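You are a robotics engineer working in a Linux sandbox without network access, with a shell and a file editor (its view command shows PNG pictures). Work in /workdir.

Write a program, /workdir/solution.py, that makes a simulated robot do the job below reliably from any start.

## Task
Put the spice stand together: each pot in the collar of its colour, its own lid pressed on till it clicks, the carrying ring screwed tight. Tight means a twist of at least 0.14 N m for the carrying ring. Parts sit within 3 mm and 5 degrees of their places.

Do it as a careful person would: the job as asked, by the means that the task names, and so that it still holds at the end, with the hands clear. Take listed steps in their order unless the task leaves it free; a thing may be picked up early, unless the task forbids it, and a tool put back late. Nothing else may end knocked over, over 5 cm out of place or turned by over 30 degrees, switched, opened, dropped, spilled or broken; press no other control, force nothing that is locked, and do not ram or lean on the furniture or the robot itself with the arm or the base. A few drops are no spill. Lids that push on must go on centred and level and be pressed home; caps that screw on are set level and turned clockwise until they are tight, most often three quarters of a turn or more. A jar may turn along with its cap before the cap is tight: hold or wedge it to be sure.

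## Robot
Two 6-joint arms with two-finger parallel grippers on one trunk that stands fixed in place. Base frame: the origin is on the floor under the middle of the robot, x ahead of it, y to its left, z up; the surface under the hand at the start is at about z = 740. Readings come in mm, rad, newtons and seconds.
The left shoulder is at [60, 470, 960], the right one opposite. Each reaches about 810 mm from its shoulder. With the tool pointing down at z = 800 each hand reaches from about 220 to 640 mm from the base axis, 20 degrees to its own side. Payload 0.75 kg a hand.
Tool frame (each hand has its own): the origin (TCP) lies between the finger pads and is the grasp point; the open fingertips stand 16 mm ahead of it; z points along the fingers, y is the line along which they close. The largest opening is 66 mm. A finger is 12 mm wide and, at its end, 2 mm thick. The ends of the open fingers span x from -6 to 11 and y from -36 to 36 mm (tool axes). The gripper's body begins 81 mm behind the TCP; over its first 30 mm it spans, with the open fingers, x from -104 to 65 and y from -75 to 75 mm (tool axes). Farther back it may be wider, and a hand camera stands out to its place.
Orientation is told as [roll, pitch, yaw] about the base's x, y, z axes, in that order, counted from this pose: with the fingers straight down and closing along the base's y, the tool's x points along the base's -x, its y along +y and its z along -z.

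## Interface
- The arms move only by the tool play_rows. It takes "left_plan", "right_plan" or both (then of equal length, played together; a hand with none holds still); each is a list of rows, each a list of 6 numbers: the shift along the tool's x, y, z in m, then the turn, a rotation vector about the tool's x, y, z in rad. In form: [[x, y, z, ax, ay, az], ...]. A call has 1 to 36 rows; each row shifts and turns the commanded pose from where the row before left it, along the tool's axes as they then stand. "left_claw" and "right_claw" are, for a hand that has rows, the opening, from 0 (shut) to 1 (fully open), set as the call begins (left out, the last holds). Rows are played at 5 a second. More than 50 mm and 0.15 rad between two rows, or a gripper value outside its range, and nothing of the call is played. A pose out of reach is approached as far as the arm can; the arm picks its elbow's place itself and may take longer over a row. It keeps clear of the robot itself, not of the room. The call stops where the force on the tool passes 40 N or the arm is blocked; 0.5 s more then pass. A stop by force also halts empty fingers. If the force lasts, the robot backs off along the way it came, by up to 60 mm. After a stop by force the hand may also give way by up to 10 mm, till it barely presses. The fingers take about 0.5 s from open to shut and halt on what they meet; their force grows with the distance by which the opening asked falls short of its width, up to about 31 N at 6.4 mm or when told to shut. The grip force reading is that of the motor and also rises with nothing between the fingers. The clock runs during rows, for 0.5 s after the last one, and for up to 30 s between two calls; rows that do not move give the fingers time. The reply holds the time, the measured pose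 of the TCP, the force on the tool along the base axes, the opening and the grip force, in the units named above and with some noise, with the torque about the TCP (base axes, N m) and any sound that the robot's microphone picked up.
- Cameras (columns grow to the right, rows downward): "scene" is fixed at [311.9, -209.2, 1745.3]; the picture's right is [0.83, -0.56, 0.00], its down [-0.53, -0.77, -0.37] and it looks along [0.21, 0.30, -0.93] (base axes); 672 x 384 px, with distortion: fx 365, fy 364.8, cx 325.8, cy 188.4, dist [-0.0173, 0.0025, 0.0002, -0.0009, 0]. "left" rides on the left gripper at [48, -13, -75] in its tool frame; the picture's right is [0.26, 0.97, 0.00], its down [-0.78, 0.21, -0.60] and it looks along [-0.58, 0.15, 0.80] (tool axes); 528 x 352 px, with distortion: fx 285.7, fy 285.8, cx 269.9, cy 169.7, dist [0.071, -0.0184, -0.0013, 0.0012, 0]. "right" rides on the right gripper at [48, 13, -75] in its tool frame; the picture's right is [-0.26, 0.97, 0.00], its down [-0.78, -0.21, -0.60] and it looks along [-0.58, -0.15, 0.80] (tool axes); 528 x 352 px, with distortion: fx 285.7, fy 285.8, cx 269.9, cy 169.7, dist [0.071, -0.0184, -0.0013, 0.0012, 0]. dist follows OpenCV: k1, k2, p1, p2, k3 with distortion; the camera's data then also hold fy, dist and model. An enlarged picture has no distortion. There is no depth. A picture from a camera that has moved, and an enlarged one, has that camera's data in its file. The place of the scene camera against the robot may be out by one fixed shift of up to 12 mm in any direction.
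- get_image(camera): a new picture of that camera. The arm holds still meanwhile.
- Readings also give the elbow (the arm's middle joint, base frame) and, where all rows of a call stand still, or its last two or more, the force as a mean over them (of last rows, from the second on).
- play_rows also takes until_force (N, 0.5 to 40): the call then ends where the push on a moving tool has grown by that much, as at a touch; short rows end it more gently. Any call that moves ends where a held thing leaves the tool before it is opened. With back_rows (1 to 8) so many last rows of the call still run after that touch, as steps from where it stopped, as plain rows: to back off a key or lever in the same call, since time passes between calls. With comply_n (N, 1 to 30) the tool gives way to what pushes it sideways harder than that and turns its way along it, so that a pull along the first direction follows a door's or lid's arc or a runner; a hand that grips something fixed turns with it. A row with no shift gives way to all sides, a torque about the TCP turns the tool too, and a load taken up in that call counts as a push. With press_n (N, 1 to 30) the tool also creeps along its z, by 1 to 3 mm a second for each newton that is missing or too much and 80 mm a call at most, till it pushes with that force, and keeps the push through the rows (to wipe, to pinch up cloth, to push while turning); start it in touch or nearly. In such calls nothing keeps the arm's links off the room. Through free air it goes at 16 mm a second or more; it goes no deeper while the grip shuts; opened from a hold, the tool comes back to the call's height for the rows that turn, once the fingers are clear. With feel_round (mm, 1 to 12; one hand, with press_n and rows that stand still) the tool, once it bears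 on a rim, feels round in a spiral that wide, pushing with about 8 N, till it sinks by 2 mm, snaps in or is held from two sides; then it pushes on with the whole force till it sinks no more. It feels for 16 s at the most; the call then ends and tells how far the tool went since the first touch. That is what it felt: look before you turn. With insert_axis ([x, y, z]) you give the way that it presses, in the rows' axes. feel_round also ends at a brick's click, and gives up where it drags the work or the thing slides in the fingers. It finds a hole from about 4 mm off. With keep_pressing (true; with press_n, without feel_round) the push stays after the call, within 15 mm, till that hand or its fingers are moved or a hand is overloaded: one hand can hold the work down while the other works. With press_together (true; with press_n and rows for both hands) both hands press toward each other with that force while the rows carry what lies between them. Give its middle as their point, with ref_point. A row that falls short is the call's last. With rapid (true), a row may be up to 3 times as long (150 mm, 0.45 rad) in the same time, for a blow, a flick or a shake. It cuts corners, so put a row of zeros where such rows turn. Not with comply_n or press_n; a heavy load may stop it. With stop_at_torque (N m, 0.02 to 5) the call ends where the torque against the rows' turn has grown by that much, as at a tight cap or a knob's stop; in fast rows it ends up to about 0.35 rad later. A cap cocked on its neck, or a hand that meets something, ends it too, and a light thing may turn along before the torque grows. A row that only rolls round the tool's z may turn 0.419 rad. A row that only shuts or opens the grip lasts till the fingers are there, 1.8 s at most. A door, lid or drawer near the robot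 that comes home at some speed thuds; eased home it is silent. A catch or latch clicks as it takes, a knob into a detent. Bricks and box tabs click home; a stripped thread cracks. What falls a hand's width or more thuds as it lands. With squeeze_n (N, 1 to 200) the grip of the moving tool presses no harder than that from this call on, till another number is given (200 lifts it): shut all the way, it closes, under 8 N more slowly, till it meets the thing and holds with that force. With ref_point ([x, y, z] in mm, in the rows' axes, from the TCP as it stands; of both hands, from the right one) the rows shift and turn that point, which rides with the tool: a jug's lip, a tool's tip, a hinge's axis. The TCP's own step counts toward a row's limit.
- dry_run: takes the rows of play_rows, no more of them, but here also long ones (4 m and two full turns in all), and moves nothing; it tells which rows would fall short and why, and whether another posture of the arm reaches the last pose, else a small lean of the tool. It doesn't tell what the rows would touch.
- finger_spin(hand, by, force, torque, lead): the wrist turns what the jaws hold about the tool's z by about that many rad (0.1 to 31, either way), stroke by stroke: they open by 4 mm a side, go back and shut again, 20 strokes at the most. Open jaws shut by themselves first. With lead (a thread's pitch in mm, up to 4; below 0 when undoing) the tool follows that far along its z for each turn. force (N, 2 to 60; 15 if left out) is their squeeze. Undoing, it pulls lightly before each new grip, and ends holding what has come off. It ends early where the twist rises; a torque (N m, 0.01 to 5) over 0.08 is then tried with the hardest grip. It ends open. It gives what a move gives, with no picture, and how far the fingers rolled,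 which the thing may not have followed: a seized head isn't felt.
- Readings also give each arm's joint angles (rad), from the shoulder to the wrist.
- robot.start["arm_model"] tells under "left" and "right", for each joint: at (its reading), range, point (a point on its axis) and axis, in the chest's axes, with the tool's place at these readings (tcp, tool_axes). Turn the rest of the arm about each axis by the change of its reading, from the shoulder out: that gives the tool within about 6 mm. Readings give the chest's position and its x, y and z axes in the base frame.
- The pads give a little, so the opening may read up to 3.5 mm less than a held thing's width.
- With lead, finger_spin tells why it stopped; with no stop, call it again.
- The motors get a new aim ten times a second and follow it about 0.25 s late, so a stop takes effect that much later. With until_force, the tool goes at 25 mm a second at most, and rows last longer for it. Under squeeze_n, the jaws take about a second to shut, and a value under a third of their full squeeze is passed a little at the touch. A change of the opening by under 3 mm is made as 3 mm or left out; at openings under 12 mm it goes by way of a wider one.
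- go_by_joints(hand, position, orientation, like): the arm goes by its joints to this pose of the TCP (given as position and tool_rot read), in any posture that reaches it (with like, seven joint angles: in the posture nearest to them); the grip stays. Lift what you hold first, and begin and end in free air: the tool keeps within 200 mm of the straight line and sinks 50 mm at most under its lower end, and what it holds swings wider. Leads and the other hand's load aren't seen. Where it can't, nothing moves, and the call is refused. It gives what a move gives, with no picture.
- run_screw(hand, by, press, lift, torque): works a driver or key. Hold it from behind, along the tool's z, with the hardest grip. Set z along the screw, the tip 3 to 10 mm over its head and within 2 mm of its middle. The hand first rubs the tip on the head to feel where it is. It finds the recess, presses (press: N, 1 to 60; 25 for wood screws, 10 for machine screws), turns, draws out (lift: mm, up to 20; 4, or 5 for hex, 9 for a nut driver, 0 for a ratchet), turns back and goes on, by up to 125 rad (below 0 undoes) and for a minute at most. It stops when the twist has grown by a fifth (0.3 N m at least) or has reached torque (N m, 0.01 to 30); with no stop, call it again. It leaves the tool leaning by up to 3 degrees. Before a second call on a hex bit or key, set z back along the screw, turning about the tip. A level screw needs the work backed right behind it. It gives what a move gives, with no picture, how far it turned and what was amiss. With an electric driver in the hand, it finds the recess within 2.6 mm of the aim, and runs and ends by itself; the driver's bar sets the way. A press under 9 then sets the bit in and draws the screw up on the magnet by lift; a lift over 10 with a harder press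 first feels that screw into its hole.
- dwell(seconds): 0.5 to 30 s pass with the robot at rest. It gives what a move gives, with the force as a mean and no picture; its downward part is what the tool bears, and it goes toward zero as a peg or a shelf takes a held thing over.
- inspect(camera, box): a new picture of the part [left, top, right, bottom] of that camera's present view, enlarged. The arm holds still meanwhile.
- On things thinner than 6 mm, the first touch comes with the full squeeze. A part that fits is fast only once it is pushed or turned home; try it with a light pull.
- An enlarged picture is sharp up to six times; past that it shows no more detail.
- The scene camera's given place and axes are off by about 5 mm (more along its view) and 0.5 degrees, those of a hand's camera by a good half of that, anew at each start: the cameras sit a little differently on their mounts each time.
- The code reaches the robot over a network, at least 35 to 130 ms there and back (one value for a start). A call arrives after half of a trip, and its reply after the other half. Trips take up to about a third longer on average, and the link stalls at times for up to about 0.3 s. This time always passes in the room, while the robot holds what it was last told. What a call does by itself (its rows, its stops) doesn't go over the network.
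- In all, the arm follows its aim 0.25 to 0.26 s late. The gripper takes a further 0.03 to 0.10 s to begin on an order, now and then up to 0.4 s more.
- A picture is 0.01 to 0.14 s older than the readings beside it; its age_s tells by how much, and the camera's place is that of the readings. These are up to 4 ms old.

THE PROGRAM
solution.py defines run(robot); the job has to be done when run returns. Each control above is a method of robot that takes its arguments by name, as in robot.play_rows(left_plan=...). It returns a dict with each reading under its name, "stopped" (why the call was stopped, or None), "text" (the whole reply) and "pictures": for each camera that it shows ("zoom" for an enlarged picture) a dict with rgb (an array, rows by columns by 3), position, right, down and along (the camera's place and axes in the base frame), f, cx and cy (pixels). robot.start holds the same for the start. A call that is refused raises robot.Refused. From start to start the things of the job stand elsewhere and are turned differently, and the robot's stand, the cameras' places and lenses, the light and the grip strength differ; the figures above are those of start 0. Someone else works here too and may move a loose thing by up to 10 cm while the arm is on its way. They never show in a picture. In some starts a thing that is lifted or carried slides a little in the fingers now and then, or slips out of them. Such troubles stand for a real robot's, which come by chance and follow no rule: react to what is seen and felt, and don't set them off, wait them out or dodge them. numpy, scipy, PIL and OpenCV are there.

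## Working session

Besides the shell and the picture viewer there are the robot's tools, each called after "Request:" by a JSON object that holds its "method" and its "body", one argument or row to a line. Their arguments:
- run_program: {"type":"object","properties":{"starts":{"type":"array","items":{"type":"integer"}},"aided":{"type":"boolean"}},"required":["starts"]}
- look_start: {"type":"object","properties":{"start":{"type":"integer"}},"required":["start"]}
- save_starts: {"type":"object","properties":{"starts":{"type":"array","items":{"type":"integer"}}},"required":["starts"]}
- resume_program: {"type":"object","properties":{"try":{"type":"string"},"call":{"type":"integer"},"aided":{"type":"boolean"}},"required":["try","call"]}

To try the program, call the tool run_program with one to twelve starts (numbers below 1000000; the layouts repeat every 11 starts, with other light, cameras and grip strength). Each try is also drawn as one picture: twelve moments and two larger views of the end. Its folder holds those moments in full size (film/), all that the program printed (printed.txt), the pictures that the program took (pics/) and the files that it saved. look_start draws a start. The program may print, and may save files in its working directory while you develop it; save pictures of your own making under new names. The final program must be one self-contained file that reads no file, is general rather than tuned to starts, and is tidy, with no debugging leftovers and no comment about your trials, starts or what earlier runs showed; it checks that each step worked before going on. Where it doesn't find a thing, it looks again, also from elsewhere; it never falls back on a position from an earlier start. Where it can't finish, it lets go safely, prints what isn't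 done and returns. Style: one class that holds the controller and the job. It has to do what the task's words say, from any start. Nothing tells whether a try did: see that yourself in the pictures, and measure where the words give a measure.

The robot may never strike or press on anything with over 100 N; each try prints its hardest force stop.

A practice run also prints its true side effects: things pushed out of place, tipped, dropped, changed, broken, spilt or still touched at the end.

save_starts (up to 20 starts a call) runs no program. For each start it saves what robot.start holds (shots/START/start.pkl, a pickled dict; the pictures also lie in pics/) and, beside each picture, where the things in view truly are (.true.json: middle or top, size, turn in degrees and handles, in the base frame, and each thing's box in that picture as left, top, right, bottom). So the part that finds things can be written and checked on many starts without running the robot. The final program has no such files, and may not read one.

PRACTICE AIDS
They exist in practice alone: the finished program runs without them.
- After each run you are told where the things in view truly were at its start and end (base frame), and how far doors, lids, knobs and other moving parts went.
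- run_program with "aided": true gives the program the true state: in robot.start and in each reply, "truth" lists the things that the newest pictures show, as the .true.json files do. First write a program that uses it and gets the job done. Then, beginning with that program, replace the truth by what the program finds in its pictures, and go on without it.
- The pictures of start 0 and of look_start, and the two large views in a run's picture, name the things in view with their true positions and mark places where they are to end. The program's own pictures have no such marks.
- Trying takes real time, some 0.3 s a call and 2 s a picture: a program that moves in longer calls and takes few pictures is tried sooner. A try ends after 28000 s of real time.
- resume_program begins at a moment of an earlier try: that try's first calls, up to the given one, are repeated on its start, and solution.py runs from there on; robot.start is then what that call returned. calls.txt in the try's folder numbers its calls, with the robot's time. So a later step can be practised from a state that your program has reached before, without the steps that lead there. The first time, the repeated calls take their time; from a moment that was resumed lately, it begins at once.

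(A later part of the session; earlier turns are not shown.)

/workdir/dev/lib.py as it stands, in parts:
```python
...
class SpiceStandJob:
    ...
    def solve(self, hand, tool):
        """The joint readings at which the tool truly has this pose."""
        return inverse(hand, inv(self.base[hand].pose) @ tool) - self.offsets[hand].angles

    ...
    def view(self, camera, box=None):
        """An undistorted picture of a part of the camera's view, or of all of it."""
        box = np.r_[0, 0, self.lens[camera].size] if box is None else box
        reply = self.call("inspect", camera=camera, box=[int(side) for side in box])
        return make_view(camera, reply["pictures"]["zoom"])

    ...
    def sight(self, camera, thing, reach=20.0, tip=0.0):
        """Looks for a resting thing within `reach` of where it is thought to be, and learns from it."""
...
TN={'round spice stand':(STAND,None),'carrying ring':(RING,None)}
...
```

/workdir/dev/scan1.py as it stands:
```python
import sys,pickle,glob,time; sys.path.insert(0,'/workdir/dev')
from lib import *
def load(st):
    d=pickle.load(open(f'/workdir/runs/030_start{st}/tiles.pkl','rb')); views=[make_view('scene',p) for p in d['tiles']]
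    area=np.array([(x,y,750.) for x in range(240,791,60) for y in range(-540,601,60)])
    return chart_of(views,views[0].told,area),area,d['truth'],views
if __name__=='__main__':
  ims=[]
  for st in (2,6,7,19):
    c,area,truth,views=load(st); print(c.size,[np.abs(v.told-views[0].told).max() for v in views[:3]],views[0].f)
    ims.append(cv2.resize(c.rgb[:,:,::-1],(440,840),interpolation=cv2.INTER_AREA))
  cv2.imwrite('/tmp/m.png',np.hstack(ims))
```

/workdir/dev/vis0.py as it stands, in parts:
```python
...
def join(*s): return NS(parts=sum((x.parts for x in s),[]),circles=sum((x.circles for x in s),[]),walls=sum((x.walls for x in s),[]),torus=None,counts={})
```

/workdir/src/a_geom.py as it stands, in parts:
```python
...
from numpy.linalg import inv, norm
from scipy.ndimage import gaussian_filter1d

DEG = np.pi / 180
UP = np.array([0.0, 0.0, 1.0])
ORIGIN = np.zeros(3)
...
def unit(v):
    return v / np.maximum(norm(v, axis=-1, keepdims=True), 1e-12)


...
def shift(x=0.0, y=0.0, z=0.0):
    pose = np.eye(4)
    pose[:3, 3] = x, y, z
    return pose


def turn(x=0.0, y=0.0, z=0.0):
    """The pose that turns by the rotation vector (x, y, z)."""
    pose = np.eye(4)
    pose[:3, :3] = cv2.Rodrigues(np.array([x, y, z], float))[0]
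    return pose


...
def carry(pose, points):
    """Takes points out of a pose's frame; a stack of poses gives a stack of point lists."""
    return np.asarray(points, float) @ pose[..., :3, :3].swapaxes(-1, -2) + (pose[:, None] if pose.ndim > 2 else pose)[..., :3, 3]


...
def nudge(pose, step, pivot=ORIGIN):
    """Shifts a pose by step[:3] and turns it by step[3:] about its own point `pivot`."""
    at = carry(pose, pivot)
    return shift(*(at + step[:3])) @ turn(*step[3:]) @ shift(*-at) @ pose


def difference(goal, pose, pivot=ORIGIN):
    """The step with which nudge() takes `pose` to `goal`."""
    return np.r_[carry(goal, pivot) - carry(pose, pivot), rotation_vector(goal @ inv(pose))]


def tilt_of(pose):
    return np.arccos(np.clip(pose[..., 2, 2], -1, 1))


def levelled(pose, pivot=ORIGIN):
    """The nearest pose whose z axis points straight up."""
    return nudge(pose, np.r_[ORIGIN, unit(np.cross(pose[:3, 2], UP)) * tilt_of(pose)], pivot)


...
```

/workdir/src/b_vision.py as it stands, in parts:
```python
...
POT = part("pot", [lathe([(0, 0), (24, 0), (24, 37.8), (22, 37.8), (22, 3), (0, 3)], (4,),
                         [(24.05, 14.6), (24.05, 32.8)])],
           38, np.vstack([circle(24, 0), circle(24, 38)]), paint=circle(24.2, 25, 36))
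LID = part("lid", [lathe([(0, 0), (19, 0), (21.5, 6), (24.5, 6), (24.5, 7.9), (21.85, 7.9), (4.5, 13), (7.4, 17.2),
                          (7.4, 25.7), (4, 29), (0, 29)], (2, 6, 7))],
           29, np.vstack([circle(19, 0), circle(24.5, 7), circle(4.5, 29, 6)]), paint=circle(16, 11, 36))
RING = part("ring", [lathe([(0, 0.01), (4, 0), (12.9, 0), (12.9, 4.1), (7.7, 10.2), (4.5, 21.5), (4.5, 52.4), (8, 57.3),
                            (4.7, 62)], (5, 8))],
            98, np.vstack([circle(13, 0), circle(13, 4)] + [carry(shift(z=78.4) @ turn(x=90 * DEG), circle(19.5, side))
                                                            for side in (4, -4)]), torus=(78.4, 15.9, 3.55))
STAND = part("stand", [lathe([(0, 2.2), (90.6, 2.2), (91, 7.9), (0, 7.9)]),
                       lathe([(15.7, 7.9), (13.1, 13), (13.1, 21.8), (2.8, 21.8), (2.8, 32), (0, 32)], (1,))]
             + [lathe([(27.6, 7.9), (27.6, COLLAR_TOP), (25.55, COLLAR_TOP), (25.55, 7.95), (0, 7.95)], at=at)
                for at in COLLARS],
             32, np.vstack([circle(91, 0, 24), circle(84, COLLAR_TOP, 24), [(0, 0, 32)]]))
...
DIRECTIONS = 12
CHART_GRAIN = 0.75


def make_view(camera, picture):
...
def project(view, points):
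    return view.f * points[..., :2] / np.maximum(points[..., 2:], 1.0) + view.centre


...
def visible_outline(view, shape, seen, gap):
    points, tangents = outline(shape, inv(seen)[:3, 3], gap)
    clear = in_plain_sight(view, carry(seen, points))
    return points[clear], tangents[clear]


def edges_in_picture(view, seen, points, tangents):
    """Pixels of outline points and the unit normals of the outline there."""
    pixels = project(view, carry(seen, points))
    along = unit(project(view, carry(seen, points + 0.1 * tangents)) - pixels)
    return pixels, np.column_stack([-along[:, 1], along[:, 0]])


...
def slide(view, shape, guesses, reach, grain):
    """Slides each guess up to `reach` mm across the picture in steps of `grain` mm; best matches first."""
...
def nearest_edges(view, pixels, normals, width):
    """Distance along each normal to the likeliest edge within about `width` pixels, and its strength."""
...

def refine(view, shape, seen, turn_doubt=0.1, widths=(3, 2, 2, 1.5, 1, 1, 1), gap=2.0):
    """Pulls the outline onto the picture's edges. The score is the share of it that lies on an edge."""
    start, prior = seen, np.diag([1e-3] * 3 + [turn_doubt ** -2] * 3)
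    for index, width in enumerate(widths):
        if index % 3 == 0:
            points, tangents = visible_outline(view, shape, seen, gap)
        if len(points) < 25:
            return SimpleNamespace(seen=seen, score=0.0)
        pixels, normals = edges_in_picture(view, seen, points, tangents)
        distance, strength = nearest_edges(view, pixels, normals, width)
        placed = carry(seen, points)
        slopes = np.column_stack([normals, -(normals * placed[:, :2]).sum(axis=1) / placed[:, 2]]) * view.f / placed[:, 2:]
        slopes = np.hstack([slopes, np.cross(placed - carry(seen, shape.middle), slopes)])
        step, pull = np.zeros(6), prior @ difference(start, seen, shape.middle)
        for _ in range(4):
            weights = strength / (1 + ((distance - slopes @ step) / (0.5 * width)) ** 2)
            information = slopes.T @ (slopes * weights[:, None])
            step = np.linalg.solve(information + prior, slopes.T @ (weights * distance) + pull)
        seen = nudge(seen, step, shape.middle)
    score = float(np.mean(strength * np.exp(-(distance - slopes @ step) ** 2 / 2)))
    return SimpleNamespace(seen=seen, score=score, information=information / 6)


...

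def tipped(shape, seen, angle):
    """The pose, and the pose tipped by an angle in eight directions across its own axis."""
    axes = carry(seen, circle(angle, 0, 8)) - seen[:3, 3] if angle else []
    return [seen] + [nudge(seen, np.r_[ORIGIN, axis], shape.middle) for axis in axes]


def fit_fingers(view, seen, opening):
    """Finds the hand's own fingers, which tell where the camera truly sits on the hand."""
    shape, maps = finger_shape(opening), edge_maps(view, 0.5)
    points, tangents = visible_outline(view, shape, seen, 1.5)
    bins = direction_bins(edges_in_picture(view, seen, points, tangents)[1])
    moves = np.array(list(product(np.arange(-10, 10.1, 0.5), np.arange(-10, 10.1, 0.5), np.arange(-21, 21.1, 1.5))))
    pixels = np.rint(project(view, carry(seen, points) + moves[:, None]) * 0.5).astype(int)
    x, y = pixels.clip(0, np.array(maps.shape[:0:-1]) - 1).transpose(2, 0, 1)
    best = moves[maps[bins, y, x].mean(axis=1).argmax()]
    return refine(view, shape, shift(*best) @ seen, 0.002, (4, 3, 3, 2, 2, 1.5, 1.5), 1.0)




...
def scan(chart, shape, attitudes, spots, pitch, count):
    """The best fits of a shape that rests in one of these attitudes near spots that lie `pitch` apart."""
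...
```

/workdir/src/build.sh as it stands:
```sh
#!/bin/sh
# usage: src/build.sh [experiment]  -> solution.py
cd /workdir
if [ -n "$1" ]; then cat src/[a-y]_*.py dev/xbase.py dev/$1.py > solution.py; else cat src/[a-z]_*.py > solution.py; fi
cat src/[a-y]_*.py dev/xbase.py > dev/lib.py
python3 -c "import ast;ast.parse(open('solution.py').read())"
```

```bash
cd /workdir && python3 - <<'E'
p='src/b_vision.py'; s=open(p).read()
a=s.index('def refine('); b=s.index('def tipped(')
s=s[:a]+'''def refine(view, shape, seen, doubt=FREE, widths=(3, 2, 2, 1.5, 1, 1, 1), gap=2.0):
    """Pulls the outline onto the picture's edges.

    The fit's score is the share of the outline that lies on an edge; its evidence also grows with that length.
    """
    start, prior = seen, np.diag(np.power(doubt, -2.0))
    for index, width in enumerate(widths):
        if index % 3 == 0:
            points, tangents = visible_outline(view, shape, seen, gap)
        if len(points) < 25:
            return SimpleNamespace(seen=seen, score=0.0, evidence=0.0)
        pixels, normals = edges_in_picture(view, seen, points, tangents)
        distance, strength = nearest_edges(view, pixels, normals, width)
        placed = carry(seen, points)
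        slopes = np.column_stack([normals, -(normals * placed[:, :2]).sum(axis=1) / placed[:, 2]]) * view.f / placed[:, 2:]
        slopes = np.hstack([slopes, np.cross(placed - carry(seen, shape.middle), slopes)])
        step, pull = np.zeros(6), prior @ difference(start, seen, shape.middle)
        for _ in range(4):
            weights = strength / (1 + ((distance - slopes @ step) / (0.5 * width)) ** 2)
            information = slopes.T @ (slopes * weights[:, None])
            step = np.linalg.solve(information + prior, slopes.T @ (weights * distance) + pull)
        seen = nudge(seen, step, shape.middle)
    hits = strength * np.exp(-(distance - slopes @ step) ** 2 / 2)
    alike = (np.abs(normals @ normals.T) > 0.9) & (np.abs(((pixels[:, None] - pixels) * normals).sum(axis=2)) < 1.5)
    crowding = (alike * np.maximum(1 - cdist(pixels, pixels) / (gap * view.f / placed[:, 2]), 0)).sum(axis=1)
    return SimpleNamespace(seen=seen, score=hits.mean(), evidence=gap * np.sum((hits - 0.3) / crowding),
                           information=information / 6)


def search(view, shape, guesses, reach, depth, grain=1.0, doubt=FREE):
    """Fits from each guess, tried `reach` mm across and `depth` mm along the line of sight."""
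    fits = []
    for seen in guesses:
        ray = unit(carry(seen, shape.middle))
        stride = max(2.0, grain * norm(carry(seen, shape.middle)) / shape.size)
        steps = np.arange(-round(depth / stride), round(depth / stride) + 1) * stride
        slid = slide(view, shape, [shift(*ray * step) @ seen for step in steps], reach, grain)
        fits += [refine(view, shape, seen, doubt, gap=shape.size / 20) for seen in slid[:2]]
    return fits


'''+s[b:]
s=s.replace("CHART_GRAIN = 0.75\n","CHART_GRAIN = 0.75\nFREE = (30, 30, 30, 0.1, 0.1, 0.1)\n")
s=s.replace("shift(*best) @ seen, 0.002, (4,","shift(*best) @ seen, (30, 30, 30, 0.002, 0.002, 0.002), (4,")
open(p,'w').write(s)
p='src/a_geom.py'; s=open(p).read()
s=s.replace("from scipy.ndimage import gaussian_filter1d\n","from scipy.ndimage import gaussian_filter1d\nfrom scipy.optimize import linear_sum_assignment\nfrom scipy.spatial.distance import cdist\n")
open(p,'w').write(s)
E
src/build.sh x8; cat > dev/scan2.py <<'E'
from scan1 import *
ATT={'stand':[turn(z=a*DEG) for a in range(0,90,10)],
 'pot':[np.eye(4),turn(x=np.pi)]+[turn(z=a*DEG)@turn(x=t*DEG) for t,step in((22,60),(90,20)) for a in range(0,360,step)],
 'lid':[np.eye(4)]+[turn(z=a*DEG)@turn(x=t*DEG) for t,step in((22,60),(134,30)) for a in range(0,360,step)],
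 'ring':[turn(z=a*DEG)@turn(x=t*DEG) for t,step,top in((0,30,180),(95.4,8,360)) for a in range(0,top,step)]}
for st in map(int,sys.argv[1:]):
    c,area,truth,views=load(st)
    print('start',st)
    for sh,n in((STAND,1),(LID,10),(POT,10),(RING,4)):
        t0=time.time(); peaks=scan(c,sh,ATT[sh.name],area,60,n); t1=time.time()
        def G(p):
            g=tipped(sh,p,10*DEG*(sh is not STAND))
            if sh in(POT,LID): g.append(inv(c.told)@levelled(c.told@p,sh.middle))
            return g
        fits=sorted([max(search(c,sh,G(p),12,0,1.5,(30,30,.5 if sh is not STAND else 30,.1,.1,.1)),key=lambda f:f.evidence) for p in peaks],key=lambda f:-f.evidence)
        out=[]
        for f in fits:
            P=c.told@f.seen; m=carry(P,sh.middle); name,d=min(((k,norm(m[:2]-t['centre'][:2])) for k,t in truth.items() if k in TN),key=lambda a:a[1])
            tag=(TN[name][1] or '')[:1]+TN[name][0].name[0].upper() if d<35 else '--'
            out.append('%s %.2f e%.0f d%.0f t%.0f'%(tag,f.score,f.evidence,d,tilt_of(P)/DEG))
        print('  ',sh.name,'%.1f+%.1fs'%(t1-t0,time.time()-t1),' | '.join(out))
        if sh is STAND:
            for sc,m in c.maps.items():
                mask=np.ones(m.shape[1:],np.float32); cv2.fillConvexPoly(mask,cv2.convexHull((project(c,carry(fits[0].seen,sh.hull*1.04))*sc).astype(np.int32)),0); m*=mask
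            print(list(c.maps))
E
cd dev; python3 scan2.py 2 6 7 19
```

```text
start 2
   stand 1.9+0.0s S 0.67 e913 d3 t0
[np.float64(0.49)]
   lid 2.0+1.7s bL 0.88 e214 d7 t1 | wL 0.88 e212 d7 t1 | rL 0.84 e198 d6 t1 | gL 0.82 e196 d13 t2 | wP 0.71 e103 d17 t143 | rP 0.67 e99 d29 t131 | gP 0.66 e91 d21 t142 | -- 0.47 e69 d36 t11 | R 0.45 e58 d24 t128 | R 0.44 e46 d18 t20
   pot 2.2+1.7s rP 0.79 e236 d6 t1 | wP 0.78 e223 d8 t0 | gP 0.72 e211 d1 t1 | bP 0.71 e193 d7 t17 | wL 0.81 e152 d6 t19 | bL 0.72 e139 d5 t17 | rL 0.65 e114 d5 t17 | gL 0.58 e97 d8 t24 | R 0.38 e6 d26 t20 | -- 0.27 e-12 d98 t85
   ring 6.5+0.5s R 0.68 e149 d8 t95 | -- 0.43 e51 d37 t88 | -- 0.54 e50 d78 t3 | -- 0.50 e35 d72 t10
start 6
   stand 1.9+0.0s S 0.78 e1220 d6 t1
[np.float64(0.49)]
   lid 1.9+1.8s rL 0.95 e238 d6 t1 | bL 0.93 e234 d7 t0 | wL 0.87 e211 d9 t2 | gL 0.71 e146 d5 t19 | gP 0.61 e114 d14 t7 | wP 0.59 e99 d9 t10 | rP 0.59 e98 d18 t7 | bP 0.55 e84 d19 t7 | -- 0.47 e50 d186 t133 | -- 0.34 e18 d179 t18
   pot 2.1+1.7s wP 0.81 e238 d7 t0 | gP 0.72 e199 d7 t1 | bP 0.68 e186 d9 t1 | rP 0.70 e183 d7 t1 | wL 0.76 e146 d2 t19 | rL 0.80 e119 d9 t11 | bL 0.68 e115 d12 t20 | gL 0.43 e56 d22 t22 | -- 0.49 e43 d177 t89 | -- 0.41 e24 d195 t21
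   ring 6.4+0.5s R 0.61 e122 d4 t100 | -- 0.45 e37 d83 t7 | -- 0.43 e34 d68 t9 | -- 0.43 e22 d175 t9
start 7
   stand 1.9+0.0s S 0.78 e1222 d6 t0
[np.float64(0.49)]
   lid 1.9+1.7s rL 0.91 e230 d7 t0 | bL 0.90 e225 d9 t1 | gL 0.88 e209 d7 t1 | wL 0.72 e147 d5 t26 | rP 0.67 e129 d16 t6 | rP 0.63 e122 d17 t10 | gP 0.58 e97 d18 t3 | wP 0.57 e91 d17 t9 | bP 0.47 e56 d23 t14 | R 0.36 e21 d22 t130
   pot 2.2+1.8s wP 0.78 e228 d8 t1 | rP 0.74 e216 d5 t1 | gP 0.70 e192 d9 t1 | bP 0.65 e166 d5 t18 | rL 0.76 e131 d7 t19 | bL 0.54 e115 d8 t0 | gL 0.81 e113 d4 t8 | -- 0.39 e23 d217 t93 | wL 0.34 e20 d16 t20 | -- 0.31 e-21 d310 t81
   ring 6.8+0.5s R 0.47 e68 d9 t97 | -- 0.53 e51 d81 t4 | -- 0.45 e27 d83 t10 | -- 0.33 e13 d42 t88
start 19
   stand 2.0+0.0s S 0.78 e1272 d4 t0
[np.float64(0.49)]
   lid 2.0+1.7s gL 0.93 e229 d3 t0 | bL 0.88 e223 d4 t0 | rL 0.86 e208 d3 t1 | wL 0.82 e186 d2 t1 | rP 0.63 e119 d15 t7 | bP 0.63 e117 d16 t8 | wP 0.55 e90 d14 t6 | gP 0.53 e83 d19 t3 | rP 0.48 e45 d15 t144 | R 0.45 e40 d24 t134
   pot 2.3+2.0s bP 0.74 e209 d4 t1 | wP 0.71 e201 d3 t1 | rP 0.70 e198 d5 t3 | gP 0.66 e174 d6 t1 | gL 0.65 e129 d7 t6 | bL 0.53 e115 d19 t2 | rL 0.74 e111 d8 t24 | wL 0.80 e109 d7 t12 | rL 0.49 e94 d26 t11 | -- 0.35 e10 d156 t92
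   ring 7.1+0.5s R 0.56 e124 d4 t97 | -- 0.51 e54 d83 t12 | -- 0.54 e49 d89 t13 | R 0.39 e31 d27 t98
```

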